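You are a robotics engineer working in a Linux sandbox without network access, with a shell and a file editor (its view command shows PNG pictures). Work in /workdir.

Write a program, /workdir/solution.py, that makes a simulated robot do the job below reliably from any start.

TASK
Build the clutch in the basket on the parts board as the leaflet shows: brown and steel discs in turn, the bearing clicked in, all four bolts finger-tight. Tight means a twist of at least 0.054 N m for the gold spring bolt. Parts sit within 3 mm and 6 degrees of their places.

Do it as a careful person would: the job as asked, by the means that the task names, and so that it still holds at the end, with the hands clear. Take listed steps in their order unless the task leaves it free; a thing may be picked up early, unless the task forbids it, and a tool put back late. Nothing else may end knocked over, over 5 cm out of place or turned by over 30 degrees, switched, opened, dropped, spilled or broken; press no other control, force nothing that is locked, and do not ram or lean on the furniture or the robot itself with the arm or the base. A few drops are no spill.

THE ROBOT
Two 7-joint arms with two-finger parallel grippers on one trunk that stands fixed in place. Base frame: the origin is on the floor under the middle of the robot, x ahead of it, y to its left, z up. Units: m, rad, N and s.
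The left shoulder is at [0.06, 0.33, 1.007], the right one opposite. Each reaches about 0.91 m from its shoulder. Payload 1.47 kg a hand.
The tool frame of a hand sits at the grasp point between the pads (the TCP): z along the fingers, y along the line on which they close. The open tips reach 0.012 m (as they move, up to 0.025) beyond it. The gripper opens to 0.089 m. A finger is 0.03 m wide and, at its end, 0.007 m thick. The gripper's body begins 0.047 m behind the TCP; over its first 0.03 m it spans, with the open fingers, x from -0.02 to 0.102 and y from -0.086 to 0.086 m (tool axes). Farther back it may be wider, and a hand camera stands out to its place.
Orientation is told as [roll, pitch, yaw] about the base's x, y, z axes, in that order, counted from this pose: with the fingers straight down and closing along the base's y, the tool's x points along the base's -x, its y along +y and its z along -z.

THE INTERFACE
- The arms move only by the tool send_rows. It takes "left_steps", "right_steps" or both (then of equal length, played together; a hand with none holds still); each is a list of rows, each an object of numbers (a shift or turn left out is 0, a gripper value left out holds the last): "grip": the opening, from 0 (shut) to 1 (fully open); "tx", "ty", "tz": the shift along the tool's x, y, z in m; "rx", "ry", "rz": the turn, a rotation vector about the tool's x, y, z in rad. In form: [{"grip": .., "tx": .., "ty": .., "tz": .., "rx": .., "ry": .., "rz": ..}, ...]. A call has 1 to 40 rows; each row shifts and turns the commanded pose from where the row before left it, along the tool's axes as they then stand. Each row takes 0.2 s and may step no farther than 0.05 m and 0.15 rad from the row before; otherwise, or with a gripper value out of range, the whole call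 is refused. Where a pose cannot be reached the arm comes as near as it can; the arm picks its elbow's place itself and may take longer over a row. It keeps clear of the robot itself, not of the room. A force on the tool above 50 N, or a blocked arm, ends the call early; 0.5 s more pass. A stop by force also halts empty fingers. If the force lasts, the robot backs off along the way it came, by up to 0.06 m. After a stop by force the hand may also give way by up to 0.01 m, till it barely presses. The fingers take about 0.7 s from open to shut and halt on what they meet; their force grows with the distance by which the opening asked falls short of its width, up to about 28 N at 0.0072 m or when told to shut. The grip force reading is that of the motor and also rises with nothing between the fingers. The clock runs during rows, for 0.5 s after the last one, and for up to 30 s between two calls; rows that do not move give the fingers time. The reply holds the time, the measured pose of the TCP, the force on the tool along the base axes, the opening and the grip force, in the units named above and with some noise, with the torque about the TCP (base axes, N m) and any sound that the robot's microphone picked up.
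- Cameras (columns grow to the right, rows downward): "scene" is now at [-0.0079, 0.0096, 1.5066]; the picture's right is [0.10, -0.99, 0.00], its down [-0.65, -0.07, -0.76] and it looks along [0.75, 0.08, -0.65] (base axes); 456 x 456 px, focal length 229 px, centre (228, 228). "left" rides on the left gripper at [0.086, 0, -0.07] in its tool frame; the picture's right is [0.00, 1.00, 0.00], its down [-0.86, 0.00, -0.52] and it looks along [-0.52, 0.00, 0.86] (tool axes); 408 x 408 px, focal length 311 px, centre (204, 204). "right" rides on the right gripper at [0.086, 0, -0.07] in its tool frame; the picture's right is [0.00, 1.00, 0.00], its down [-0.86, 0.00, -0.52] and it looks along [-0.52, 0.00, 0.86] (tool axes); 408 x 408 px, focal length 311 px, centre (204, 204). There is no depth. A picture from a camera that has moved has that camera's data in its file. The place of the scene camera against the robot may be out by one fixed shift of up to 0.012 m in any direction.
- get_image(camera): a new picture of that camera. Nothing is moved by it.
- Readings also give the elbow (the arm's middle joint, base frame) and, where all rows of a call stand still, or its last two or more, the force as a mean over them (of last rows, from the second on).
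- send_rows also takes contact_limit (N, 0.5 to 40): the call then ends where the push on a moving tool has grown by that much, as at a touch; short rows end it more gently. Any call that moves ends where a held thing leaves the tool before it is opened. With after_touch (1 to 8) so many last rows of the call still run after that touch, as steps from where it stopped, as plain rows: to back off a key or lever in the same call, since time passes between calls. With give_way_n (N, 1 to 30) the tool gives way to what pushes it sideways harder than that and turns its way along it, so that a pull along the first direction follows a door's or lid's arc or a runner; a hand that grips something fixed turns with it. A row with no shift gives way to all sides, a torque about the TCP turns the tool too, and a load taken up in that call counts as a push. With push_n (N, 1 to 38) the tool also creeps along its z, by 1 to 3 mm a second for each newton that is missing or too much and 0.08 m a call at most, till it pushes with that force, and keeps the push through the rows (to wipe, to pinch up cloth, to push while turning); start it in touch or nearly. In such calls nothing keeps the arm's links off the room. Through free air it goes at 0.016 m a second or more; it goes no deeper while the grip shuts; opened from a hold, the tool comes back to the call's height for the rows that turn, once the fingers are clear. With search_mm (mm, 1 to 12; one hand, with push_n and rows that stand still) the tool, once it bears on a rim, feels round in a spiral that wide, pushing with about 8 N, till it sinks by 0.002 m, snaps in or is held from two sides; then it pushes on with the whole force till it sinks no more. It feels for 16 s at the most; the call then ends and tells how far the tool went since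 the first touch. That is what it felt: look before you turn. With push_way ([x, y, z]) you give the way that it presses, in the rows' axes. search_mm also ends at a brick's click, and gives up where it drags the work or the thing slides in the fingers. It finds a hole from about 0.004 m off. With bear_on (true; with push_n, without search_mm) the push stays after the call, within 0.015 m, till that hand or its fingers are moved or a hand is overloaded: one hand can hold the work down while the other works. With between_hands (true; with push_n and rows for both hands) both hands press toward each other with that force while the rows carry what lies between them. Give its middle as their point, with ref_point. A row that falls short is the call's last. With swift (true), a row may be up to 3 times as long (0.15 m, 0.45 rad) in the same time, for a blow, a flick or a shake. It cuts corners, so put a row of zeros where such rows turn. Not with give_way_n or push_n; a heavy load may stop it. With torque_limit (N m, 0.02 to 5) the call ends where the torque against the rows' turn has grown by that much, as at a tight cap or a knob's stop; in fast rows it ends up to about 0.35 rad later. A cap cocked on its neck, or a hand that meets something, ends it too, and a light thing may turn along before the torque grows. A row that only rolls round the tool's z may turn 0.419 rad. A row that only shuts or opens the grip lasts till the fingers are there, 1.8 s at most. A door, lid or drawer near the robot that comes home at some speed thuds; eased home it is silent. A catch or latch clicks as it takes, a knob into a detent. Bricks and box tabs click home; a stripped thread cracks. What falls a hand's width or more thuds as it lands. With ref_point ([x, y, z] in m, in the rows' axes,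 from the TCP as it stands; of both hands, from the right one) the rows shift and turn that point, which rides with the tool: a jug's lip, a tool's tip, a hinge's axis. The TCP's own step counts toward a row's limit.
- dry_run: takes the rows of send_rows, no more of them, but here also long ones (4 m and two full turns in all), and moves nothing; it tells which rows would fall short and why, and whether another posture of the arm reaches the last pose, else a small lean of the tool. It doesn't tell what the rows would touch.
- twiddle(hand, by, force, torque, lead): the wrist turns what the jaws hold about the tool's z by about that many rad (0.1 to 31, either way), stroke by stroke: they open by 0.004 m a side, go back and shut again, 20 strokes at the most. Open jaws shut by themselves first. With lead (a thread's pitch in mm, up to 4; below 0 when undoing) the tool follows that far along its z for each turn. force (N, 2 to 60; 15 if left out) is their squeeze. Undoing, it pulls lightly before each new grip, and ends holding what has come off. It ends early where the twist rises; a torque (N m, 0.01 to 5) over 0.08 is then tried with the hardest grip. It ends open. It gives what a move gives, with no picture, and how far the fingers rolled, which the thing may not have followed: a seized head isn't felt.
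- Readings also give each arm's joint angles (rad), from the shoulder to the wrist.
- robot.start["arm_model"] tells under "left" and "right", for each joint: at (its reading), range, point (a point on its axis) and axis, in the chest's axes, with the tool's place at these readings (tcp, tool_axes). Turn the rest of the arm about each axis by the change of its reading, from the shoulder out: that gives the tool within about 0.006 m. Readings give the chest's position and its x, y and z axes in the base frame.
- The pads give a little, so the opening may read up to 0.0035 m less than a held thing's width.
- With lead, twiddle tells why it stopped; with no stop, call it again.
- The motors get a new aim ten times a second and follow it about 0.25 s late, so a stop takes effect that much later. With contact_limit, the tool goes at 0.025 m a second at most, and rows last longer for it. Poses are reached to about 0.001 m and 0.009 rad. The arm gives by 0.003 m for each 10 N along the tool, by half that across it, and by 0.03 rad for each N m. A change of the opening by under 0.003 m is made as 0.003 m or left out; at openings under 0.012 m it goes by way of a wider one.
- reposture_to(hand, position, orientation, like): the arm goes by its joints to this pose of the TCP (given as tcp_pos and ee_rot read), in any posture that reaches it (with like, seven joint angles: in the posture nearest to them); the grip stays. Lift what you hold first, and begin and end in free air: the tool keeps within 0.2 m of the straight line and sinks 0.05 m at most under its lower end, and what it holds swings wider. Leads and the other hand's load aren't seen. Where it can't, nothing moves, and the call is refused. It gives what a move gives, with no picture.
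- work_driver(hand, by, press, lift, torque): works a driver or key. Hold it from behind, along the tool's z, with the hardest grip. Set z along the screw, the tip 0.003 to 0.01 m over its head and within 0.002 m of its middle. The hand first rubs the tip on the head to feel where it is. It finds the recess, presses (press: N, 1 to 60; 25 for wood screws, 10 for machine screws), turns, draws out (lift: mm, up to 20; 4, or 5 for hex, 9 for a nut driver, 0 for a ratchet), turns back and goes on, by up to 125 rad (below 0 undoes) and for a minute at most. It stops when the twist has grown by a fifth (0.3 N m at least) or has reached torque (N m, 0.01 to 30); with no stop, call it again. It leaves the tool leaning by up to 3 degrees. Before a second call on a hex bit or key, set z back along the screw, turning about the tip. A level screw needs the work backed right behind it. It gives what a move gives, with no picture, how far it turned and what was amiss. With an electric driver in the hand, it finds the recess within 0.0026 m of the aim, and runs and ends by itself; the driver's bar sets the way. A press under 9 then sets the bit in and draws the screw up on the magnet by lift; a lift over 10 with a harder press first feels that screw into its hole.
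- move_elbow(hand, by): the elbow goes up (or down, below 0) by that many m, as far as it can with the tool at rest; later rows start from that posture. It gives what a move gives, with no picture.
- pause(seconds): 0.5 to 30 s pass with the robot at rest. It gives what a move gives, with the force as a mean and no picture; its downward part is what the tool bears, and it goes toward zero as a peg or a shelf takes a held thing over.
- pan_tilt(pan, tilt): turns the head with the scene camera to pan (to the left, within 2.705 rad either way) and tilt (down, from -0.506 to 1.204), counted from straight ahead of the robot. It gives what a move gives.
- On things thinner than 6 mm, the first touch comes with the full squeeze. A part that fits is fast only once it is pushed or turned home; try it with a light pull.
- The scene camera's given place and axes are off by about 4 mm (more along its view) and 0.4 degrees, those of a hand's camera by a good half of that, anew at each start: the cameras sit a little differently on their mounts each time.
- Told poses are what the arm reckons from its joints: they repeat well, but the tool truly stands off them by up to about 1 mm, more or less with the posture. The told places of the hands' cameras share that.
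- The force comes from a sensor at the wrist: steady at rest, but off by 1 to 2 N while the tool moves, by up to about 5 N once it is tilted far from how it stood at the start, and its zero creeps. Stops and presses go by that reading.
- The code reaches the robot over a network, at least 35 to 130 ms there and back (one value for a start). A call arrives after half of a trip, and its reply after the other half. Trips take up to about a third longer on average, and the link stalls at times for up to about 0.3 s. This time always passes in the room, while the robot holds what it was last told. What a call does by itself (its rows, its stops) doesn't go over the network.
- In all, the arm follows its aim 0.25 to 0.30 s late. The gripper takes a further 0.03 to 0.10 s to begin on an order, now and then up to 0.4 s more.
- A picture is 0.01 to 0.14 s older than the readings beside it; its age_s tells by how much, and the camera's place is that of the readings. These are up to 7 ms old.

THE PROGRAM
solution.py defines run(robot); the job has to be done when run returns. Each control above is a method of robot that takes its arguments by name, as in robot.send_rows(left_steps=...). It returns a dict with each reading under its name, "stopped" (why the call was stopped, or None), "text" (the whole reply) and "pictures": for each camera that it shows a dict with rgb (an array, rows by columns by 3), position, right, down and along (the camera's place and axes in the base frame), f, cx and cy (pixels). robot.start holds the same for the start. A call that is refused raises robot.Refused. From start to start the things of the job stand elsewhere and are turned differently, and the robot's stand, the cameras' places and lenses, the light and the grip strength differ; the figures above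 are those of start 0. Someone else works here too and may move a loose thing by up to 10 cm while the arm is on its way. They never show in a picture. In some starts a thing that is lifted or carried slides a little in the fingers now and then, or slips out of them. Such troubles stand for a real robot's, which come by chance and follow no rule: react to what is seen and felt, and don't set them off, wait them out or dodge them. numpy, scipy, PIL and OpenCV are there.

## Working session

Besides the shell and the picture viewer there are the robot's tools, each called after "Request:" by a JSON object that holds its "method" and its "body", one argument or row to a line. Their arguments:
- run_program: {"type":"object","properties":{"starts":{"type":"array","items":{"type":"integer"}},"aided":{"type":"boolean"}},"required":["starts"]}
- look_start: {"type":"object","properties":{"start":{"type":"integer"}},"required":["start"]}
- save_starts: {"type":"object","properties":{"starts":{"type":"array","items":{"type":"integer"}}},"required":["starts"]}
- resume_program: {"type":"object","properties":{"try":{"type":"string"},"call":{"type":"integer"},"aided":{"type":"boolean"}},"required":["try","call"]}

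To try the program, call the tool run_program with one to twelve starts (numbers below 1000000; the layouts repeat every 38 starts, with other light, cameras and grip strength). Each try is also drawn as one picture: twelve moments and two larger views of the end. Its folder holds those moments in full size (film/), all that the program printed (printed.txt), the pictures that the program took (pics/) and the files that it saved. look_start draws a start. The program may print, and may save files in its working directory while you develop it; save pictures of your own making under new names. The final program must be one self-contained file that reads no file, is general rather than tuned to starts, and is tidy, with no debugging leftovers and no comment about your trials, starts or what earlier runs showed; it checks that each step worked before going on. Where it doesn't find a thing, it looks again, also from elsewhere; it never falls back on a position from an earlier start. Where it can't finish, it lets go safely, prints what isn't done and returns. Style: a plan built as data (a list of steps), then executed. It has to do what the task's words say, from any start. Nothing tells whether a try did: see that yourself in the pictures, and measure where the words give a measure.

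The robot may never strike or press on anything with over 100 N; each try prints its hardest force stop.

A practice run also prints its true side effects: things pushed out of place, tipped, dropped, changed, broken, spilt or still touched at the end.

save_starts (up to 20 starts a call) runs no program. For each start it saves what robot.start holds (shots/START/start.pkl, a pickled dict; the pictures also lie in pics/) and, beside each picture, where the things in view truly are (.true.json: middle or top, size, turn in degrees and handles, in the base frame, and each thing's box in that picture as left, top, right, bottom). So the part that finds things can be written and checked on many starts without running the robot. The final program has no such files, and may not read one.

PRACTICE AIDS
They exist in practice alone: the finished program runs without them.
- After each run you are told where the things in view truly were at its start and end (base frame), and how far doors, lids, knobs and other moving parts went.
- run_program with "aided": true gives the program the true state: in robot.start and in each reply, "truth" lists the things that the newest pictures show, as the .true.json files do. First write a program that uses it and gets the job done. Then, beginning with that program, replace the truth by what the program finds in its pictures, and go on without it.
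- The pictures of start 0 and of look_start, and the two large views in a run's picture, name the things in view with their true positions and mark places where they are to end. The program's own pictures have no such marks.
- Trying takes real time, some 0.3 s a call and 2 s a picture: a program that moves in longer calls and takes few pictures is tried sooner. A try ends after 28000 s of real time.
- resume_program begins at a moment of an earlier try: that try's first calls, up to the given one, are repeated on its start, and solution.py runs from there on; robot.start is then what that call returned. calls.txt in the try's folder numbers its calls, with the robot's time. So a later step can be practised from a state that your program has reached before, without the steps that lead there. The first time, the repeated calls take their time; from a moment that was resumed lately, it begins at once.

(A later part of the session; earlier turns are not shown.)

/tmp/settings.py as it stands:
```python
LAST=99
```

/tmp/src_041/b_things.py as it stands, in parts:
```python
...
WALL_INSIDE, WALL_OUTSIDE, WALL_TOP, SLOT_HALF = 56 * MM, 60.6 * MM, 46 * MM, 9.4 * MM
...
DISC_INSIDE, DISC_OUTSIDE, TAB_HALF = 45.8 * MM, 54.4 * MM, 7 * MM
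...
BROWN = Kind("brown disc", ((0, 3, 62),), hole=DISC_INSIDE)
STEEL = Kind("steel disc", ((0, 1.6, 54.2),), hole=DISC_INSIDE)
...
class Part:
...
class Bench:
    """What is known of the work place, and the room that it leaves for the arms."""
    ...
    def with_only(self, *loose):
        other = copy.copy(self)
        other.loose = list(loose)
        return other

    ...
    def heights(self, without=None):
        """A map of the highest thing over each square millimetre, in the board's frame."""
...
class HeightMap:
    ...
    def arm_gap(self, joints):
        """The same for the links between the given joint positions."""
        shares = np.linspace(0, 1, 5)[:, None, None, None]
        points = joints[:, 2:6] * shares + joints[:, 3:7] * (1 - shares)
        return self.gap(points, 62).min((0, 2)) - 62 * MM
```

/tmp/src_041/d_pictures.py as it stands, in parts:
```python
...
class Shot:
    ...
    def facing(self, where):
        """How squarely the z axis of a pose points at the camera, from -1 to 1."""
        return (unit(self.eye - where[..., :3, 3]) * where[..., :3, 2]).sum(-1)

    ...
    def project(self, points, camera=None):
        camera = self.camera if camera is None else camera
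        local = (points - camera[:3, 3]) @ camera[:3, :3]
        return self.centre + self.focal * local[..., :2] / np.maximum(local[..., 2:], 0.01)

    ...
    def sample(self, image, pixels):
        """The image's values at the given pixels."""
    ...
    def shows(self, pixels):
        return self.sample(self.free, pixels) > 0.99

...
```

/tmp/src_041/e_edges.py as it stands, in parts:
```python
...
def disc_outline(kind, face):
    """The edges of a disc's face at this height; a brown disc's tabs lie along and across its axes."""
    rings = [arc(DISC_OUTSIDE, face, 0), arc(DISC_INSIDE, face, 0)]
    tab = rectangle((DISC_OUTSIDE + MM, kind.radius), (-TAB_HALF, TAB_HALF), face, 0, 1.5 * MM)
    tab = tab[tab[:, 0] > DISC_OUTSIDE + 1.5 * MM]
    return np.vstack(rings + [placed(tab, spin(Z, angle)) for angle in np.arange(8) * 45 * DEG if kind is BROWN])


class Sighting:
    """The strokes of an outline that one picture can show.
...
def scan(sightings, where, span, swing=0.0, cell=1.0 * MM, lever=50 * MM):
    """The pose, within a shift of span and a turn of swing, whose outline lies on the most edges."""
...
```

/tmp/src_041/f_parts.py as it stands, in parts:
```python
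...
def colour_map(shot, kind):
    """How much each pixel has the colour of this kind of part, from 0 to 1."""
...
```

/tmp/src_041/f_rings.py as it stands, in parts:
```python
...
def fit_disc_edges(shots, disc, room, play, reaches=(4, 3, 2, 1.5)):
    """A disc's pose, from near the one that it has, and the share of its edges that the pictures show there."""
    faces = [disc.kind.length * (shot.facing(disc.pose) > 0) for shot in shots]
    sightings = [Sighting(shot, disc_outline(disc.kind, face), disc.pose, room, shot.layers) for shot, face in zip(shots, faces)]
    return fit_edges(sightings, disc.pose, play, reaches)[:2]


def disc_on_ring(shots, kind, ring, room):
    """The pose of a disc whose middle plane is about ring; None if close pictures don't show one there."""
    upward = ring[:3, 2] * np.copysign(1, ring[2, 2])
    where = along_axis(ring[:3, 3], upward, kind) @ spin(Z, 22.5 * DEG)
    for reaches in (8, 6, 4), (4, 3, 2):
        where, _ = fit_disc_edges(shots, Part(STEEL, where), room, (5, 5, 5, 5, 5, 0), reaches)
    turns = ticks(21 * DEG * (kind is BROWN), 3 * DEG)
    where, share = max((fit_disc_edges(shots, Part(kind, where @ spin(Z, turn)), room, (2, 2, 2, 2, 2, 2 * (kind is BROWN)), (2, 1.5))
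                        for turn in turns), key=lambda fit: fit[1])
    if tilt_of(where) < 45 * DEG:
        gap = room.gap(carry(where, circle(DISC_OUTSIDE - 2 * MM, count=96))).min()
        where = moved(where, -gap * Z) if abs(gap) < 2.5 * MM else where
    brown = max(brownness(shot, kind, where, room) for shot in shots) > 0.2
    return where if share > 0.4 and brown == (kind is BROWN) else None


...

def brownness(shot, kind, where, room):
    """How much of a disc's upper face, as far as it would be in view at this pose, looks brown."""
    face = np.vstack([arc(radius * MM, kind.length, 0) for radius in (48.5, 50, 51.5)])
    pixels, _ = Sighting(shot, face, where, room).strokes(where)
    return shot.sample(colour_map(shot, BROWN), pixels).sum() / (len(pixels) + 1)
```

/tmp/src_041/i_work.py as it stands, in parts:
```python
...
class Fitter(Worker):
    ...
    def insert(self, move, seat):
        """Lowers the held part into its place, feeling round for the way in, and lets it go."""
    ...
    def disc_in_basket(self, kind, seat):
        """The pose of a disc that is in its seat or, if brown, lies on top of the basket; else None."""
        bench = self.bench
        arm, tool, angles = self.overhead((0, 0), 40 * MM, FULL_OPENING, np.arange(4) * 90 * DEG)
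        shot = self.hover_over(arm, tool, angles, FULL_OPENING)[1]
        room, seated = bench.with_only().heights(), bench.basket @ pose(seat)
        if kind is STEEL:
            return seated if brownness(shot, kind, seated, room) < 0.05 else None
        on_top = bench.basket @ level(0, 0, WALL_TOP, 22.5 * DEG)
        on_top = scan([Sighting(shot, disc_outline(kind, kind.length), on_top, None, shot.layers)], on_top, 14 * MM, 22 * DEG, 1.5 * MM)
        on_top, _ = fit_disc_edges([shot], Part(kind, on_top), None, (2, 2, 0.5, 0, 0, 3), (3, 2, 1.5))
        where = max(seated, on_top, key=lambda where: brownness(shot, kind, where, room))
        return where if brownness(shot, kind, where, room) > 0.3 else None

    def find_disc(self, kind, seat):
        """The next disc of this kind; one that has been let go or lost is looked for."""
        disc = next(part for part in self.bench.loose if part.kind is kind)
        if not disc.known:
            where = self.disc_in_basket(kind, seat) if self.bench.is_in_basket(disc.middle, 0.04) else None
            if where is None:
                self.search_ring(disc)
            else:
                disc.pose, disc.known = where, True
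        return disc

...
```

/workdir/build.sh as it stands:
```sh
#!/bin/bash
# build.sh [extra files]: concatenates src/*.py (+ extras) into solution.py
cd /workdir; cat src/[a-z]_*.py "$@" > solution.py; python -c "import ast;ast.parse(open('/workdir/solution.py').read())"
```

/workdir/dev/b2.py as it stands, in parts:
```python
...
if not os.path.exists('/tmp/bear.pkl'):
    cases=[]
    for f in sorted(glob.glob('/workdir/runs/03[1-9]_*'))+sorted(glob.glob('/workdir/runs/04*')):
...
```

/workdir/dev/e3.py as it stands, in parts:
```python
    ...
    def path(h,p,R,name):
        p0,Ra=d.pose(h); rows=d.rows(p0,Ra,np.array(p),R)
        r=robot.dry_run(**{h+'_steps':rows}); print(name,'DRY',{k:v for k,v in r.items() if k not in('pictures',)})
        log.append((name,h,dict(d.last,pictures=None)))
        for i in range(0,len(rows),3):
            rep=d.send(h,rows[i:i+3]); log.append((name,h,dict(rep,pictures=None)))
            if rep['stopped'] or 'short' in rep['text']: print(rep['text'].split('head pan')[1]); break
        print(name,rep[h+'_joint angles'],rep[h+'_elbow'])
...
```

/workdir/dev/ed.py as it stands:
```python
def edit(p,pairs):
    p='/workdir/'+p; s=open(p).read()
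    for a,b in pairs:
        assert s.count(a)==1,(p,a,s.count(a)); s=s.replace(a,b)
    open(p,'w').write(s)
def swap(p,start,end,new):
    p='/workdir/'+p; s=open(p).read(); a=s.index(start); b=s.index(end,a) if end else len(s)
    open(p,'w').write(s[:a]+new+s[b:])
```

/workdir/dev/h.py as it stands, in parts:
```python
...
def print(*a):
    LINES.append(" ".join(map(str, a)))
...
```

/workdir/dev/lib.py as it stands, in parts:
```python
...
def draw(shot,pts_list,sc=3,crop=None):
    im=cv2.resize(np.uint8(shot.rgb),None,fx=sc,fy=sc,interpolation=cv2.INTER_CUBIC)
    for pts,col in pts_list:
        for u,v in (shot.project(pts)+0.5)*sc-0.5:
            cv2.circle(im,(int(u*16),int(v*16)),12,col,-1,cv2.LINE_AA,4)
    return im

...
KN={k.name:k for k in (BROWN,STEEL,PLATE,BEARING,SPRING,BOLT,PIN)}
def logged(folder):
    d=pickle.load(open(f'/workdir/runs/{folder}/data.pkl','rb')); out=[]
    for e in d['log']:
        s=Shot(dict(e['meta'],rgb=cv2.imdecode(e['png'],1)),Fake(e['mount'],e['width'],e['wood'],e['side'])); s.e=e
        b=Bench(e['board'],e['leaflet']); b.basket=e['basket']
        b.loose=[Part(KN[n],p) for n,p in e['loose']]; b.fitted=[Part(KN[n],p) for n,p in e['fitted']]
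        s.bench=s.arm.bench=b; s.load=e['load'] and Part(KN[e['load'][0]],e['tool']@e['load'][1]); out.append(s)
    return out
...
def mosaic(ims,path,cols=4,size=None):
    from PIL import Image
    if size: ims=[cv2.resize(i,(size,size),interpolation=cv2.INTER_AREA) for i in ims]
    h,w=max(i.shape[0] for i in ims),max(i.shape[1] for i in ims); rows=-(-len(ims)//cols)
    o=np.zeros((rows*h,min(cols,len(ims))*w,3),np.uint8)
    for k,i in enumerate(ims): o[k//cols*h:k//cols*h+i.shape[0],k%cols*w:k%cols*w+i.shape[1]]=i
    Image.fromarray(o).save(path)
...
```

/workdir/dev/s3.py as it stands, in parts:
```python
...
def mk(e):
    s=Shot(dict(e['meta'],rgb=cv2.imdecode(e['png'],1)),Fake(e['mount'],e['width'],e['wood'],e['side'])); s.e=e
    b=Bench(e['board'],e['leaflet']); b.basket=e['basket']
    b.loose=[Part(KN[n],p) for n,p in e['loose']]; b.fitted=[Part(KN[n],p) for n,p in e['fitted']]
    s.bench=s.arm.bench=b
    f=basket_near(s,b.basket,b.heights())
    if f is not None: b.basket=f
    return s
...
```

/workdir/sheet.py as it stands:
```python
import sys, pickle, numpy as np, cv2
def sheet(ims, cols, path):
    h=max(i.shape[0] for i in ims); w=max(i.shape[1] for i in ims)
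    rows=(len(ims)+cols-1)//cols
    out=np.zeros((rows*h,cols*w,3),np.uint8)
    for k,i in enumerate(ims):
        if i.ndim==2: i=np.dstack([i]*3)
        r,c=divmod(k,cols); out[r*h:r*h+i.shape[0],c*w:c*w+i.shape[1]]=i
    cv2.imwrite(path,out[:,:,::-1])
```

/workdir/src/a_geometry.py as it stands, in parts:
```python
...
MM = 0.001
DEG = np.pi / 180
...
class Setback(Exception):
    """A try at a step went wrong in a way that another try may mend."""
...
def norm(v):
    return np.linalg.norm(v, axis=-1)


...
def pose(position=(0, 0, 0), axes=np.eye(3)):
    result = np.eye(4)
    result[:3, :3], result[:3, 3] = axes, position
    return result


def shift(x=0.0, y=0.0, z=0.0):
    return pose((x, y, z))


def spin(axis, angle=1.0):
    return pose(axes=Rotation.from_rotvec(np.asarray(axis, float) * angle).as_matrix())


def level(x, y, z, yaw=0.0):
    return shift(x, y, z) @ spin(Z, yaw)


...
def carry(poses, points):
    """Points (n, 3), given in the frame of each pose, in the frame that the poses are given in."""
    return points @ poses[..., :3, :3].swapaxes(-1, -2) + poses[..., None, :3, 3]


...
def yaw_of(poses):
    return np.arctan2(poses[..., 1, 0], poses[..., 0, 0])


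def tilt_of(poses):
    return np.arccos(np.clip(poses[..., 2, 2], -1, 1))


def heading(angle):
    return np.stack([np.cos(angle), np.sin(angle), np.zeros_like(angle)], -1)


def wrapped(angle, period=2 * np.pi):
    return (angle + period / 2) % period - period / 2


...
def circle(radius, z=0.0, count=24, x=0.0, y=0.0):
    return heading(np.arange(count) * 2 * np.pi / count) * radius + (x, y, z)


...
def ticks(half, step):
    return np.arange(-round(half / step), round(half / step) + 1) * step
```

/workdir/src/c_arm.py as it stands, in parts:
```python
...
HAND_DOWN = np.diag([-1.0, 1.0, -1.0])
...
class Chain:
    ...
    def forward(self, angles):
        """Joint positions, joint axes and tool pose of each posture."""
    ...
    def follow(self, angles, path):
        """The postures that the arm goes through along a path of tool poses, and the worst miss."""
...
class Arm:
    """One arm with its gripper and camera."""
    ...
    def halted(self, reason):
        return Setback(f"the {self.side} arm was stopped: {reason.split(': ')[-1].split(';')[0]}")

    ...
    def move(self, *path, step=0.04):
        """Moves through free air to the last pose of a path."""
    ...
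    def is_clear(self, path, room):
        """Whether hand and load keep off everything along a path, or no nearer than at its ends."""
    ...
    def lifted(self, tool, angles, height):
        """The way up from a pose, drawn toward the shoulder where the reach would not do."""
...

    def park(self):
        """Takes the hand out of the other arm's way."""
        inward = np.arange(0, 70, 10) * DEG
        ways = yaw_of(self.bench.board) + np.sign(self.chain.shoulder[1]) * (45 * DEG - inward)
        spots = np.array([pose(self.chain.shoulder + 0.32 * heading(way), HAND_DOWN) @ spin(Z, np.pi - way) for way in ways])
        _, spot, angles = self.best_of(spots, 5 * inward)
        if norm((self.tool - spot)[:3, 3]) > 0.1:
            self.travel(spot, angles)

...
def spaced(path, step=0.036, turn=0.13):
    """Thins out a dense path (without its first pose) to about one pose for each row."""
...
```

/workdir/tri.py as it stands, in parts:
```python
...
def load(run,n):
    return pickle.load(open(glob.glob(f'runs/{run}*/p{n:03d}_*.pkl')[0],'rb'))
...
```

View /workdir/v/a.png

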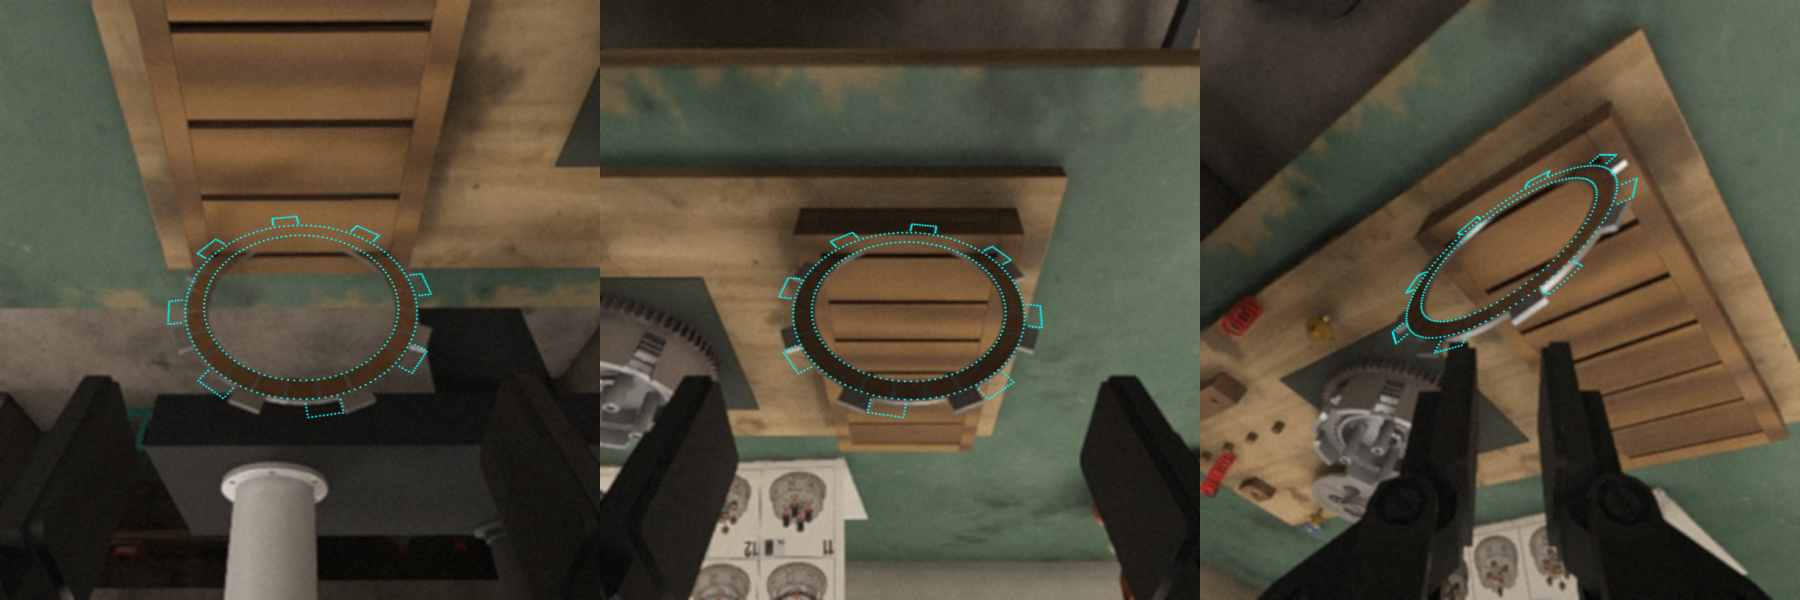

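```bash
cd /workdir && cat > dev/s7.py <<'EOF'
from lib import *
def tab_turn(shots, where, room=None):
    angles = np.arange(240) * 1.5 * DEG
    total=0
    for shot in shots:
        face=BROWN.length*(shot.facing(where)>0)
        pts=[carry(where, heading(angles)*r*MM+face*Z) for r in (57,63.5)]
        tab,beyond=[shot.project(p) for p in pts]
        ok=shot.shows(tab)&shot.shows(beyond)
        contrast=np.sqrt(np.minimum(norm((shot.sample(shot.layers,tab)-shot.sample(shot.layers,beyond))*(1,2,2)),0.5))
        total+=((contrast-contrast[ok].mean())*ok*np.exp(8j*angles)).sum()
    return np.angle(total)/8, abs(total)
cases=[]
for f in sorted(glob.glob('/workdir/runs/0[34]*/data.pkl')):
    folder=f.split('/')[-2]
    if int(folder[:3])<33 or int(folder[:3]) in (39,40): continue
    S=logged(folder)
    for i,s in enumerate(S):
        if i>2 and s.e['tag'].startswith('take_disc') and S[i-1].e['tag']=='look<search_ring' and 'brown' in s.e['step']:
            disc=[p for p in s.bench.loose if p.kind is BROWN][0]
            cases.append((folder,S[i-2].e,S[i-1].e,disc.pose))
pickle.dump(cases,open('/workdir/dev/turn.pkl','wb'))
print(len(cases))
EOF
cd dev && python3 s7.py && cat > s8.py <<'EOF'
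from s3 import *
src=open('/workdir/dev/s7.py').read(); exec(src[src.index('def tab_turn'):src.index('cases=[]')])
ims=[]
for folder,e1,e2,w in pickle.load(open('/workdir/dev/turn.pkl','rb')):
    close=[mk(e1),mk(e2)]
    turn,st=tab_turn(close,w); w2=w@spin(Z,turn)
    T=min([t for t in e2['truth'] if 'brown' in t['name']],key=lambda t:norm(np.array(t['centre'])-w[:3,3]))
    print(folder,'tilt',round(tilt_of(w)/DEG),'turn',round(turn/DEG,1),round(st,1),'old err',round(wrapped(yaw_of(w)-T['yaw']*DEG,45*DEG)/DEG,1),'new err',round(wrapped(yaw_of(w2)-T['yaw']*DEG,45*DEG)/DEG,1))
    s=close[1]; im=draw(s,[(carry(w2,disc_outline(BROWN,BROWN.length*(s.facing(w)>0))[-100:,:3]),(0,255,255))],sc=2); ims.append(im[160:660,160:660])
mosaic(ims,'/workdir/v/a.png',5,330)
EOF
python3 s8.py
```

```text
6
041_start1941 tilt 86 turn -2.3 10.7 old err -9.6 new err -10.3
041_start1941 tilt 87 turn -0.0 18.3 old err -6.3 new err -6.3
041_start1942 tilt 89 turn 13.5 25.0 old err -9.0 new err -3.5
041_start1943 tilt 90 turn 15.4 2.4 old err -0.8 new err -0.4
041_start1943 tilt 91 turn -0.5 14.6 old err 2.7 new err 2.8
041_start1943 tilt 90 turn 4.3 7.2 old err -0.0 new err 0.0
```

View /workdir/v/a.png

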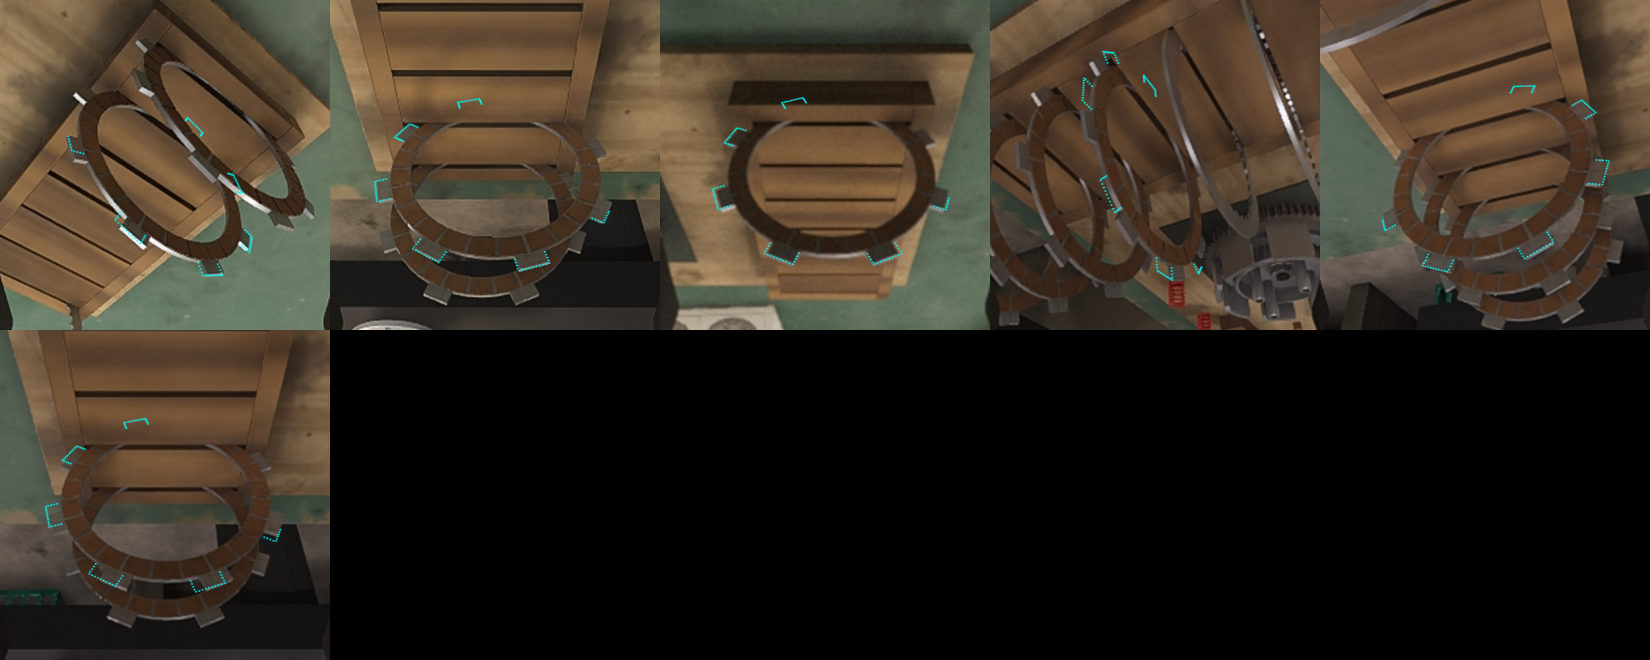

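```bash
cd /workdir && grep -n "def along_axis" -A6 src/*.py && cat > dev/e1.py <<'EOF'
from ed import *
edit('/workdir/src/f_rings.py',[
("    turns = ticks(21 * DEG * (kind is BROWN), 3 * DEG)\n",
 "    turns = ticks(21 * DEG * (kind is BROWN and tilt_of(where) < 70 * DEG), 3 * DEG)  # upright, it stands on two tabs\n"),
('''def brownness(shot''','''def brown_widths(shot, kind, where):
    """How wide a ring the picture's brown makes on the face of a disc at this pose, and how wide beside it."""
    radii = np.arange(30, 64) * MM
    pixels = shot.project(carry(where, np.vstack([circle(radius, kind.length, 200) for radius in radii])))
    widths = (shot.sample(colour_map(shot, BROWN), pixels) * shot.shows(pixels)).reshape(len(radii), -1).mean(1) * MM
    on_face = (radii > DISC_INSIDE - 0.7 * MM) & (radii < DISC_OUTSIDE + 0.7 * MM)
    return widths[on_face].sum(), widths[~on_face].sum()


def brownness(shot'''),
])
swap('/workdir/src/i_work.py','        room, seated = bench.with_only().heights(), bench.basket @ pose(seat)\n','    def find_disc','''        seated = bench.basket @ pose(seat)
        on_face, beside = brown_widths(shot, kind, seated)
        if beside < 0.6 * MM and (on_face > MM if kind is BROWN else on_face < 0.2 * MM):
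            return seated
        if kind is STEEL:
            return None
        on_top = bench.basket @ level(0, 0, WALL_TOP, 22.5 * DEG)
        on_top = scan([Sighting(shot, disc_outline(kind, kind.length), on_top, None, shot.layers)], on_top, 14 * MM, 22 * DEG, 1.5 * MM)
        on_top, _ = fit_disc_edges([shot], Part(kind, on_top), None, (2, 2, 0.5, 0, 0, 3), (3, 2, 1.5))
        on_face, beside = brown_widths(shot, kind, on_top)
        return on_top if on_face > max(2 * MM, 5 * beside) else None

''')
EOF
cat dev/ed.py; cd dev && python3 e1.py && sed -n '/def disc_in_basket/,/def slide_disc/p' ../src/i_work.py; python3 - <<'EOF'
import sys; sys.path.insert(0,'/workdir/dev')
from s3 import *
for folder,e1,e2,w in pickle.load(open('/workdir/dev/turn.pkl','rb')):
    close=[mk(e1),mk(e2)]
    b=close[0].bench; part=[p for p in b.loose if p.kind is BROWN][0]
    r=disc_on_ring(close,BROWN,w@shift(z=1.5*MM),b.heights(without=part))
    up=lambda w: round(wrapped(np.arctan2(w[2,1],w[2,0]),45*DEG)/DEG,1)
    print(folder,up(w),r is not None and up(r))
EOF
```

```text
src/f_parts.py:61:def along_axis(middle, axis, kind):
src/f_parts.py-62-    """The pose, with a level y axis, of a part with this middle and axis."""
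src/f_parts.py-63-    return aligned(middle - unit(axis) * kind.length / 2, axis, np.cross(Z - 1e-6 * X, axis))
src/f_parts.py-64-
src/f_parts.py-65-
src/f_parts.py-66-class Patch:
src/f_parts.py-67-    """The colour of one kind of part in one picture."""
def edit(p,pairs):
    p='/workdir/'+p; s=open(p).read()
    for a,b in pairs:
        assert s.count(a)==1,(p,a,s.count(a)); s=s.replace(a,b)
    open(p,'w').write(s)
def swap(p,start,end,new):
    p='/workdir/'+p; s=open(p).read(); a=s.index(start); b=s.index(end,a) if end else len(s)
    open(p,'w').write(s[:a]+new+s[b:])
041_start1941 16.0 16.0
041_start1941 15.7 15.7
041_start1942 -8.8 -8.7
041_start1943 22.4 22.4
041_start1943 -22.5 -22.5
041_start1943 22.4 22.3Traceback (most recent call last):
  File "/workdir/dev/e1.py", line 2, in <module>
    edit('/workdir/src/f_rings.py',[
    ~~~~^^^^^^^^^^^^^^^^^^^^^^^^^^^^
    ("    turns = ticks(21 * DEG * (kind is BROWN), 3 * DEG)\n",
    ^^^^^^^^^^^^^^^^^^^^^^^^^^^^^^^^^^^^^^^^^^^^^^^^^^^^^^^^^^^^
    ...<10 lines>...
    def brownness(shot'''),
    ^^^^^^^^^^^^^^^^^^^^^^^
    ])
    ^^
  File "/workdir/dev/ed.py", line 2, in edit
    p='/workdir/'+p; s=open(p).read()
                       ~~~~^^^
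FileNotFoundError: [Errno 2] No such file or directory: '/workdir//workdir/src/f_rings.py'
```

```bash
cd /workdir/dev && sed -i "s#'/workdir/src#'src#g" e1.py && python3 e1.py && sed -n '/def disc_in_basket/,/def slide_disc/p' ../src/i_work.py; cd ..; cat runs/041_start1947/calls.txt | sed -n 70,125p | tr '\n' ';'; cat dev.sh
```

```text
    def disc_in_basket(self, kind, seat):
        """The pose of a disc that is in its seat or, if brown, lies on top of the basket; else None."""
        bench = self.bench
        arm, tool, angles = self.overhead((0, 0), 40 * MM, FULL_OPENING, np.arange(4) * 90 * DEG)
        shot = self.hover_over(arm, tool, angles, FULL_OPENING)[1]
        seated = bench.basket @ pose(seat)
        on_face, beside = brown_widths(shot, kind, seated)
        if beside < 0.6 * MM and (on_face > MM if kind is BROWN else on_face < 0.2 * MM):
            return seated
        if kind is STEEL:
            return None
        on_top = bench.basket @ level(0, 0, WALL_TOP, 22.5 * DEG)
        on_top = scan([Sighting(shot, disc_outline(kind, kind.length), on_top, None, shot.layers)], on_top, 14 * MM, 22 * DEG, 1.5 * MM)
        on_top, _ = fit_disc_edges([shot], Part(kind, on_top), None, (2, 2, 0.5, 0, 0, 3), (3, 2, 1.5))
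        on_face, beside = brown_widths(shot, kind, on_top)
        return on_top if on_face > max(2 * MM, 5 * beside) else None

    def find_disc(self, kind, seat):
        """The next disc of this kind; one that has been let go or lost is looked for."""
        disc = next(part for part in self.bench.loose if part.kind is kind)
        if not disc.known:
            where = self.disc_in_basket(kind, seat) if self.bench.is_in_basket(disc.middle, 0.04) else None
            if where is None:
                self.search_ring(disc)
            else:
                disc.pose, disc.known = where, True
        return disc

    def slide_disc(self, disc, by):
70 117.5 s pause;71 117.6 s get_image;72 118.7 s pause;73 121.9 s send_rows;74 123.0 s pause;75 124.1 s pause;76 124.2 s get_image;77 125.2 s pause;78 136.8 s send_rows;79 141.2 s send_rows;80 142.6 s send_rows;81 143.7 s pause;82 143.7 s get_image;83 144.8 s pause;84 147.0 s send_rows;85 147.8 s send_rows;86 148.8 s send_rows;87 149.9 s pause;88 150.7 s send_rows;89 152.3 s send_rows;90 153.5 s send_rows;91 154.9 s send_rows;92 156.9 s send_rows;93 158.6 s send_rows;94 159.6 s send_rows;95 160.7 s pause;96 161.5 s send_rows;97 162.5 s send_rows;98 163.6 s pause;99 164.8 s send_rows;100 166.1 s send_rows;101 167.0 s send_rows;102 169.3 s send_rows;103 170.4 s pause;104 171.4 s send_rows;105 172.5 s pause;106 173.5 s send_rows;107 174.6 s pause;108 175.6 s send_rows;109 176.7 s pause;110 177.7 s send_rows;111 178.8 s pause;112 179.6 s send_rows;113 180.7 s pause;114 182.2 s send_rows;115 183.2 s pause;116 184.2 s send_rows;117 185.3 s pause;118 186.2 s send_rows;119 187.3 s pause;120 188.5 s send_rows;121 189.6 s pause;122 190.4 s send_rows;123 191.5 s pause;124 192.3 s send_rows;125 193.6 s pause;#!/bin/bash
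# dev.sh "python settings" [try step] : builds src + harness; with try/step embeds that state and prints the call number
cd /workdir; echo "$1" > /tmp/settings.py
if [ -n "$2" ]; then python3 - "$2" "$3" >> /tmp/settings.py <<'PY'
import sys,pickle,base64
b=pickle.load(open(f'/workdir/runs/{sys.argv[1]}/data.pkl','rb'))['states'][int(sys.argv[2])]
print('RESUME=%r; FIRST=%s'%(base64.b64encode(b),sys.argv[2])); print('call',pickle.loads(b)['calls'],file=sys.stderr)
PY
fi
./build.sh dev/h.py /tmp/settings.py; python3 -c "exec(open('solution.py').read())" && wc -l solution.py
```

View /workdir/runs/041_start1947/film.png

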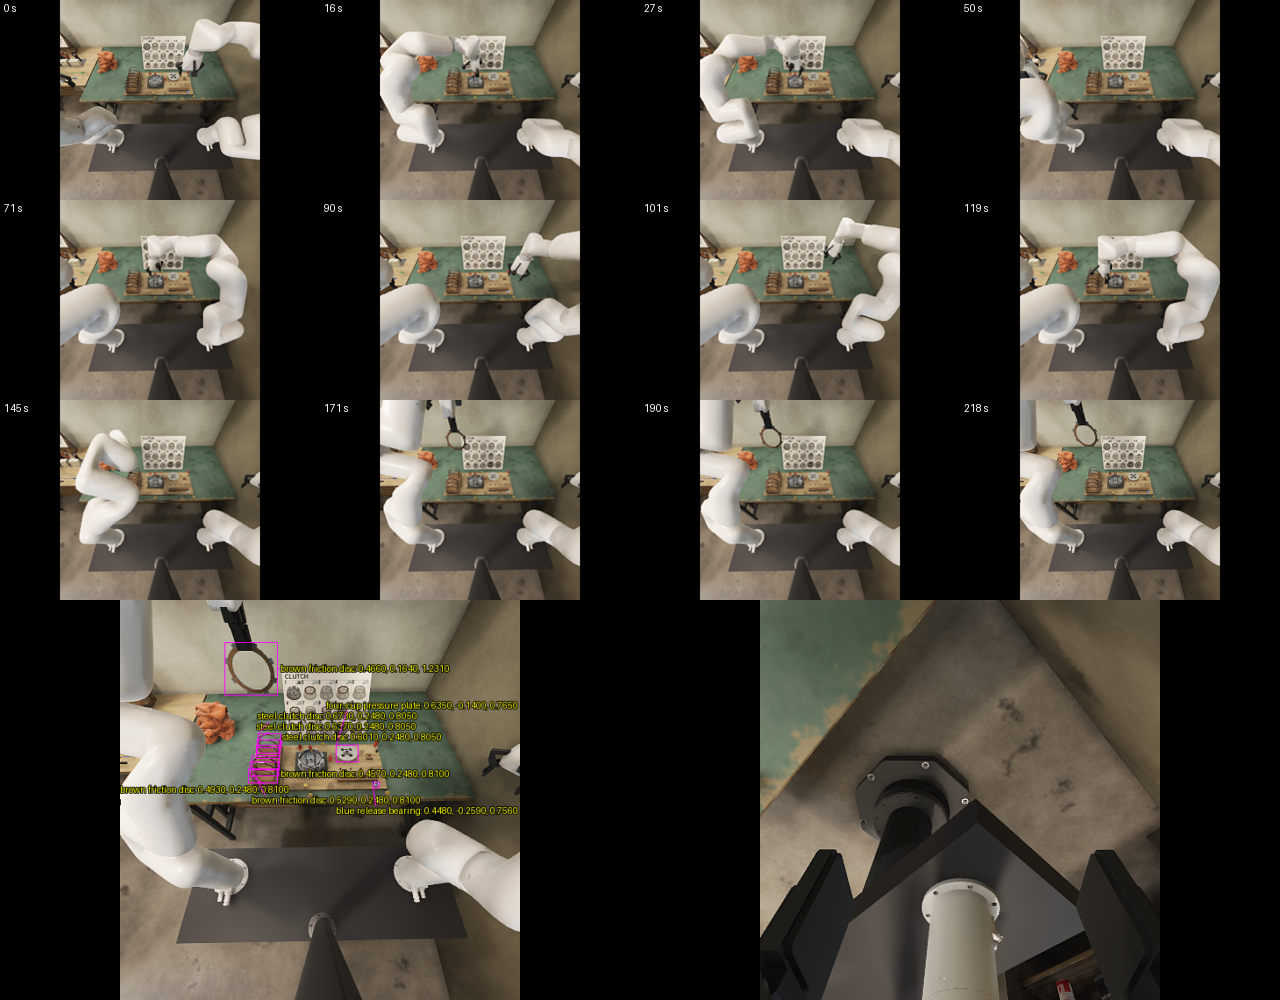

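```bash
cd /workdir && cat > dev/x6.py <<'EOF'
_travel = Arm.travel
def travel(self, goal, angles=None, width=None):
    if self.load:
        pickle.dump(dict(goal=goal, angles=angles, aim=self.aim, now=self.angles, side=self.side, load=(self.load.kind.name, self.load.pose), width=self.width,
            bench=(self.bench.board, self.bench.basket, self.bench.leaflet, [(p.kind.name, p.pose) for p in self.bench.loose]), readings={k: v for k, v in self.readings.items() if k != 'pictures'}), open('travel%d.pkl' % STATE['calls'], 'wb'))
        print('travel', self.angles, angles)
    return _travel(self, goal, angles, width)
Arm.travel = travel
_call = Arm.call
def call(self, control, **a):
    try: return _call(self, control, **a)
    except Refusal as r: print('REF', r); raise
Arm.call = call
TRIES = 1; LAST = 1
EOF
./dev.sh "$(cat dev/x6.py)" 041_start1947 1; cat src/j_plan.py
```

```text
2536 solution.py


# --------------------------------------------------------------------------- the plan

@dataclass(frozen=True)
class Step:
    name: str
    skill: object  # a method of Fitter
    kind: Kind = None
    seat: tuple = (0, 0, 0)  # of the part's lower end, in the basket's frame


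def disc_step(layer):
    seat = 0, 0, STACK_FLOOR + layer // 2 * (BROWN.length + STEEL.length) + layer % 2 * BROWN.length
    kind = STEEL if layer % 2 else BROWN
    return Step(f"{kind.name} {layer // 2 + 1}", Fitter.fit_disc, kind, seat)


PLAN = [
    Step("finding the parts", Fitter.get_bearings),
    *[disc_step(layer) for layer in range(7)],
    Step("pressure plate", Fitter.fit_part, PLATE, (0, 0, PLATE_SEAT)),
    Step("bearing", Fitter.fit_part, BEARING, (0, 0, 45 * MM)),
    Step("clicking the bearing in", Fitter.click_bearing, BEARING, (0, 0, 43.8 * MM)),
    *[Step(f"spring {n}", Fitter.fit_part, SPRING, (x, y, 26 * MM)) for n, (x, y, _) in enumerate(POSTS, 1)],
    *[step for n, (x, y, _) in enumerate(POSTS, 1)
      for step in (Step(f"bolt {n}", Fitter.fit_part, BOLT, (x, y, LOOSE_BOLT)),
                   Step(f"tightening bolt {n}", Fitter.tighten_bolt, BOLT, (x, y, TIGHT_BOLT)))],
    Step("lifter pin", Fitter.fit_part, PIN, (0, 0, 44 * MM)),
]
TRIES, SAME_SETBACKS = 9, 4


def attempt(fitter, step):
    """Tries a step until it has worked; False if it won't."""
    setbacks = []
    while len(setbacks) < TRIES and not (setbacks and setbacks.count(setbacks[-1]) >= SAME_SETBACKS):
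        try:
            step.skill(fitter, step)
            return True
        except (Setback, ValueError, IndexError) as setback:  # the last two come of a view or plan with nothing in it
            setbacks.append(str(setback))
            print(f"{step.name}: {setback}")
            fitter.make_safe()
    return False


def run(robot):
    fitter = Fitter(robot)
    for number, step in enumerate(PLAN):
        if not attempt(fitter, step):
            print("Not done:", ", ".join(step.name for step in PLAN[number:]))
            break
    fitter.stand_clear()call 77
```

Request:
{"method": "resume_program", "body": {
  "try": "041_start1947",
  "call": 77,
  "aided": true
}}

```text
start 1947: the program ran to its end; ended at 167 s after 31 calls; force stops 0; side effects: cl friction is still touched; picture: runs/042_start1947/film.png
truly, at the start (base frame, m): brown friction disc middle [0.457, 0.248, 0.81], turned -90.0 degrees; steel clutch disc middle [0.601, 0.248, 0.805], turned -90.0 degrees; brown friction disc middle [0.493, 0.248, 0.81], turned -90.0 degrees; steel clutch disc middle [0.637, 0.248, 0.805], turned -90.0 degrees; brown friction disc middle [0.529, 0.248, 0.81], turned -90.0 degrees; steel clutch disc middle [0.673, 0.248, 0.805], turned -90.0 degrees; brown friction disc middle [0.565, 0.248, 0.81], turned -90.0 degrees; four-cup pressure plate middle [0.635, -0.14, 0.765], turned -90.0 degrees; red clutch spring middle [0.678, 0.098, 0.766], turned -169.0 degrees; red clutch spring middle [0.599, -0.055, 0.766], turned 133.0 degrees; red clutch spring middle [0.693, -0.296, 0.766], turned 32.0 degrees; black lifter pin middle [0.647, -0.296, 0.761], turned 10.0 degrees; gold spring bolt middle [0.699, -0.02, 0.763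], turned -126.0 degrees; gold spring bolt middle [0.402, -0.307, 0.751], turned 95.0 degrees; blue release bearing middle [0.448, -0.259, 0.756], turned 27.0 degrees; clutch basket with hub middle [0.575, 0.04, 0.782], turned -90.0 degrees
truly, at the end (base frame, m): brown friction disc middle [0.457, 0.248, 0.81], turned -90.0 degrees; steel clutch disc middle [0.601, 0.248, 0.805], turned -90.0 degrees; brown friction disc middle [0.493, 0.248, 0.81], turned -90.0 degrees; steel clutch disc middle [0.637, 0.248, 0.805], turned -90.0 degrees; brown friction disc middle [0.529, 0.248, 0.81], turned -90.0 degrees; steel clutch disc middle [0.673, 0.248, 0.805], turned -90.0 degrees; brown friction disc middle [0.567, 0.118, 1.121], turned -90.0 degrees; four-cup pressure plate middle [0.635, -0.14, 0.765], turned -90.0 degrees; red clutch spring middle [0.672, 0.047, 0.766], turned -155.0 degrees; gold spring bolt middle [0.699, -0.02, 0.763], turned -126.0 degrees; blue release bearing middle [0.448, -0.259, 0.756], turned 27.0 degrees; clutch basket with hub middle [0.575, 0.04, 0.782], turned -90.0 degrees; clutch parts board middle [0.565, 0.01, 0.758], turned -90.0 degrees
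1 brown disc 1 FAILED c108 t166  -102.3 g2.7 |
```

```bash
cd /workdir && cat runs/042_start1947/log.txt | cut -c1-400; ls runs/042_start1947/*.pkl; cat > dev/t1.py <<'EOF'
from lib import *
d=pickle.load(open(sorted(glob.glob('/workdir/runs/042_start1947/travel*.pkl'))[0],'rb'))
b=Bench(d['bench'][0],d['bench'][2]); b.basket=d['bench'][1]; b.loose=[Part(KN[n],p) for n,p in d['bench'][3]]
a=Arm(None,d['side'],d['readings'],b); a.aim=d['aim']; a.load=Part(KN[d['load'][0]],d['load'][1])
self=a; room=b.heights(); goal=d['goal']; angles=d['angles']; origin=a.aim,a.angles
print(a.chain.low,a.chain.high); print(a.aim); print(goal)
for height in (0.0, 0.02, 0.04, 0.07, 0.10, 0.14, 0.19):
    up, start = self.lifted(*origin, height)
    down, end = self.lifted(goal, angles, height)
    line = np.linspace(start, end, int(np.abs(end - start).max() / 0.04) + 2)
    joints, _, across = self.chain.forward(line)
    across = [up[-1], *across[1:-1], down[-1]]
    print(height,'clear',self.is_clear(across, room),'armgap',room.arm_gap(joints).min().round(3))
    across = spaced(across)
    postures, miss = self.chain.follow(start, across)
    strain, planned = self.chain.strain(postures, room), self.chain.strain(line, room)
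    print('   miss',round(miss,4),strain.max().round(2),planned.max().round(2),strain[-1].round(2),planned[-1].round(2),postures[-1].round(2),end.round(2))
EOF
cd dev && python3 t1.py
```

```text
travel [-1.76 -0.65  1.86  1.68  0.64  1.32  1.55] [ 1.01  0.67 -0.01  1.65 -1.14  1.46  0.77]
REF reposture_to was refused: it found no way there; nothing moved
REF reposture_to was refused: it found no way there; nothing moved
REF reposture_to was refused: it found no way there; nothing moved
REF reposture_to was refused: it found no way there; nothing moved
brown disc 1: the left arm finds no free way
1 brown disc 1 FAILED c108 t166  -102.3 g2.7 | 
runs/042_start1947/data.pkl
runs/042_start1947/travel96.pkl
[-3.0543 -2.0246 -3.0543 -0.0524 -3.0543 -1.6581 -3.0543] [3.0543 2.0595 3.0543 3.1591 3.0543 3.1067 3.0543]
[[ 0.0001  1.      0.      0.5667]
 [ 1.     -0.0001 -0.      0.1161]
 [-0.      0.     -1.      0.9569]
 [ 0.      0.      0.      1.    ]]
[[ 0.707  -0.2649  0.6557  0.5283]
 [-0.7072 -0.2649  0.6555 -0.0066]
 [ 0.     -0.9272 -0.3746  0.8857]
 [ 0.      0.      0.      1.    ]]
0.0 clear True armgap 0.109
   miss 0.0 0.68 0.55 0.68 0.1 [-1.37 -1.01  2.1   1.72 -0.41  1.03  0.4 ] [ 1.01  0.67 -0.01  1.65 -1.14  1.46  0.77]
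0.02 clear True armgap 0.129
   miss 0.0 0.67 0.54 0.67 0.1 [-1.36 -0.97  2.09  1.72 -0.43  1.06  0.38] [ 1.01  0.64 -0.01  1.65 -1.14  1.48  0.74]
0.04 clear True armgap 0.149
   miss 0.0 0.67 0.53 0.67 0.1 [-1.36 -0.93  2.08  1.71 -0.46  1.08  0.37] [ 1.02  0.6  -0.01  1.65 -1.13  1.49  0.71]
0.07 clear True armgap 0.179
   miss 0.0 0.66 0.52 0.66 0.1 [-1.35 -0.87  2.07  1.7  -0.5   1.12  0.34] [ 1.02  0.56 -0.01  1.64 -1.13  1.52  0.66]
0.1 clear True armgap 0.209
   miss 0.0 0.66 0.52 0.66 0.1 [-1.34 -0.81  2.06  1.68 -0.53  1.16  0.32] [ 1.02  0.51 -0.    1.62 -1.12  1.55  0.6 ]
0.14 clear True armgap 0.249
   miss 0.0 0.66 0.53 0.66 0.1 [-1.34 -0.74  2.05  1.64 -0.58  1.23  0.28] [ 1.03  0.47 -0.    1.59 -1.12  1.59  0.53]
0.19 clear True armgap 0.299
   miss 0.0002 0.64 0.56 0.64 0.1 [-1.33 -0.69  2.02  1.58 -0.6   1.29  0.2 ] [ 1.03  0.42 -0.01  1.52 -1.12  1.64  0.44]
```

```bash
cd /workdir/dev && cat > e2.py <<'EOF'
from ed import *
swap('src/c_arm.py','            joints, _, across = self.chain.forward(line)\n','    def park(self)','''            joints, _, tools = self.chain.forward(line)
            across = [up[-1], *tools[1:-1], down[-1]]
            if not self.is_clear(across, room) or room.arm_gap(joints).min() < 0:
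                continue
            across = spaced(across)
            postures, miss = self.chain.follow(start, across)
            strain, planned = self.chain.strain(postures, room), self.chain.strain(line, room)
            workable = miss < MM and strain.max() < planned.max() + 1.5
            if workable and strain[-1] < planned[-1] + 0.5:
                return self.move(*[up[-1]] * (height > 0), *across, *[goal] * (height > 0))
            if height >= 0.07:
                self.move(up[-1])
                if self.repose(down[-1], end):
                    return self.move(goal)
                if np.abs(end - start).max() > 1.5 and self.repose(tools[len(line) // 2], line[len(line) // 2]):
                    return self.travel(goal, angles)
                if workable:
                    return self.move(*across, goal)
        raise Setback(f"the {self.side} arm finds no free way")

    def repose(self, goal, angles):
        """Goes to a tool pose by the joints, into the given posture; False if the robot won't."""
        orientation = Rotation.from_matrix(goal[:3, :3] @ HAND_DOWN).as_euler("xyz")
        try:
            stopped = self.call("reposture_to", hand=self.side, position=goal[:3, 3].tolist(),
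                                orientation=orientation.tolist(), like=angles.tolist())["stopped"]
        except Refusal:
            return False
        self.aim = self.tool if stopped else goal
        if stopped:
            raise self.halted(stopped)
        return True

''')
EOF
python3 e2.py; cd ..; grep -n "repose(" src/*.py; sed -i 's/^TRIES = 1; LAST = 1/TRIES = 2; LAST = 2/; s/^        pickle.dump(dict(goal.*$/        pass/; /^            bench=(self.bench.board/d' dev/x6.py; ./dev.sh "$(cat dev/x6.py)" 041_start1947 1
```

```text
src/c_arm.py:289:                if self.repose(down[-1], end):
src/c_arm.py:291:                if np.abs(end - start).max() > 1.5 and self.repose(tools[len(line) // 2], line[len(line) // 2]):
src/c_arm.py:297:    def repose(self, goal, angles):
2541 solution.pycall 77
```

Request:
{"method": "resume_program", "body": {
  "try": "041_start1947",
  "call": 77,
  "aided": true
}}

```text
start 1947: the program ran to its end; ended at 266 s after 85 calls; force stops 0; side effects: none; picture: runs/043_start1947/film.png
truly, at the start (base frame, m): brown friction disc middle [0.457, 0.248, 0.81], turned -90.0 degrees; steel clutch disc middle [0.601, 0.248, 0.805], turned -90.0 degrees; brown friction disc middle [0.493, 0.248, 0.81], turned -90.0 degrees; steel clutch disc middle [0.637, 0.248, 0.805], turned -90.0 degrees; brown friction disc middle [0.529, 0.248, 0.81], turned -90.0 degrees; steel clutch disc middle [0.673, 0.248, 0.805], turned -90.0 degrees; brown friction disc middle [0.565, 0.248, 0.81], turned -90.0 degrees; four-cup pressure plate middle [0.635, -0.14, 0.765], turned -90.0 degrees; red clutch spring middle [0.678, 0.098, 0.766], turned -169.0 degrees; red clutch spring middle [0.599, -0.055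, 0.766], turned 133.0 degrees; red clutch spring middle [0.693, -0.296, 0.766], turned 32.0 degrees; black lifter pin middle [0.647, -0.296, 0.761], turned 10.0 degrees; gold spring bolt middle [0.699, -0.02, 0.763], turned -126.0 degrees; gold spring bolt middle [0.402, -0.307, 0.751], turned 95.0 degrees; blue release bearing middle [0.448, -0.259, 0.756], turned 27.0 degrees; clutch basket with hub middle [0.575, 0.04, 0.782], turned -90.0 degrees
truly, at the end (base frame, m): brown friction disc middle [0.457, 0.248, 0.81], turned -90.0 degrees; steel clutch disc middle [0.574, 0.04, 0.778], turned 167.0 degrees; brown friction disc middle [0.493, 0.248, 0.81], turned -90.0 degrees; steel clutch disc middle [0.637, 0.248, 0.805], turned -90.0 degrees; brown friction disc middle [0.529, 0.248, 0.81], turned -90.0 degrees; steel clutch disc middle [0.673, 0.248, 0.805], turned -90.0 degrees; brown friction disc middle [0.575, 0.041, 0.775], turned 180.0 degrees; four-cup pressure plate middle [0.635, -0.14, 0.765], turned -90.0 degrees; red clutch spring middle [0.599, -0.055, 0.766], turned 133.0 degrees; red clutch spring middle [0.672, 0.047, 0.766], turned -155.0 degrees; gold spring bolt middle [0.396, 0.043, 0.751], turned -63.0 degrees; gold spring bolt middle [0.441, 0.064, 0.763], turned -123.0 degrees; blue release bearing middle [0.448, -0.259, 0.756], turned 27.0 degrees
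2 steel disc 1  c161 t259  -97.5 g1.6 -46.3 | [-0.8  1.   0.7] t0 y167
```

```bash
cd /workdir && cat runs/043_start1947/log.txt | cut -c1-200; ./dev.sh "LAST=9" 041_start1942 7
```

```text
travel [-1.74 -0.65  1.85  1.69  0.64  1.31  1.55] [ 1.01  0.67 -0.01  1.65 -1.14  1.46  0.77]
REF reposture_to was refused: it found no way there; nothing moved
REF reposture_to was refused: it found no way there; nothing moved
1 brown disc 1  c130 t212  -103.0 g2.7 -71.7 -39.8 g80.3 -39.9 | [ 0.2  1.7 -0.6] t0 y180
travel [ 0.82  0.44 -0.55  1.57  0.24  1.2   1.78] [ 0.98  1.16 -0.01  0.86 -0.94  1.87  0.66]
2 steel disc 1  c161 t259  -97.5 g1.6 -46.3 | [-0.8  1.   0.7] t0 y167
2529 solution.pycall 312
```

Request:
{"method": "resume_program", "body": {
  "try": "041_start1942",
  "call": 312,
  "aided": true
}}

```text
start 1942: the program ran to its end; ended at 842 s after 194 calls; force stops 0; side effects: none; picture: runs/044_start1942/film.png
truly, at the start (base frame, m): brown friction disc middle [0.457, 0.298, 0.81], turned -90.0 degrees; steel clutch disc middle [0.601, 0.298, 0.805], turned -90.0 degrees; brown friction disc middle [0.493, 0.298, 0.81], turned -90.0 degrees; steel clutch disc middle [0.637, 0.298, 0.805], turned -90.0 degrees; brown friction disc middle [0.529, 0.298, 0.81], turned -90.0 degrees; steel clutch disc middle [0.673, 0.298, 0.805], turned -90.0 degrees; brown friction disc middle [0.565, 0.298, 0.81], turned -90.0 degrees; four-cup pressure plate middle [0.667, -0.065, 0.765], turned -167.0 degrees; red clutch spring middle [0.398, 0.009, 0.754], turned -145.0 degrees; red clutch spring middle [0.43, 0.069, 0.766], turned 104.0 degrees; red clutch spring middle [0.553, -0.173, 0.766], turned -55.0 degrees; red clutch spring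 middle [0.569, -0.225, 0.766], turned -36.0 degrees; black lifter pin middle [0.585, -0.258, 0.761], turned 19.0 degrees; gold spring bolt middle [0.682, -0.163, 0.763], turned 0.0 degrees; gold spring bolt middle [0.434, -0.075, 0.763], turned -117.0 degrees; gold spring bolt middle [0.467, -0.252, 0.763], turned 143.0 degrees
truly, at the end (base frame, m): brown friction disc middle [0.575, 0.091, 0.789], turned 135.0 degrees; brown friction disc middle [0.575, 0.091, 0.784], turned 45.0 degrees; steel clutch disc middle [0.575, 0.089, 0.786], turned -13.0 degrees; four-cup pressure plate middle [0.575, 0.091, 0.791], turned 180.0 degrees; red clutch spring middle [0.553, -0.173, 0.766], turned -55.0 degrees; red clutch spring middle [0.569, -0.225, 0.766], turned -36.0 degrees; black lifter pin middle [0.585, -0.258, 0.761], turned 19.0 degrees; gold spring bolt middle [0.682, -0.163, 0.763], turned 0.0 degrees; gold spring bolt middle [0.467, -0.252, 0.763], turned 143.0 degrees; blue release bearing middle [0.575, 0.091, 0.803], turned 69.0 degrees
9 bearing  c505 t834  T-12.8 g25.7 T47.2 g0.0 T53.9 |
```

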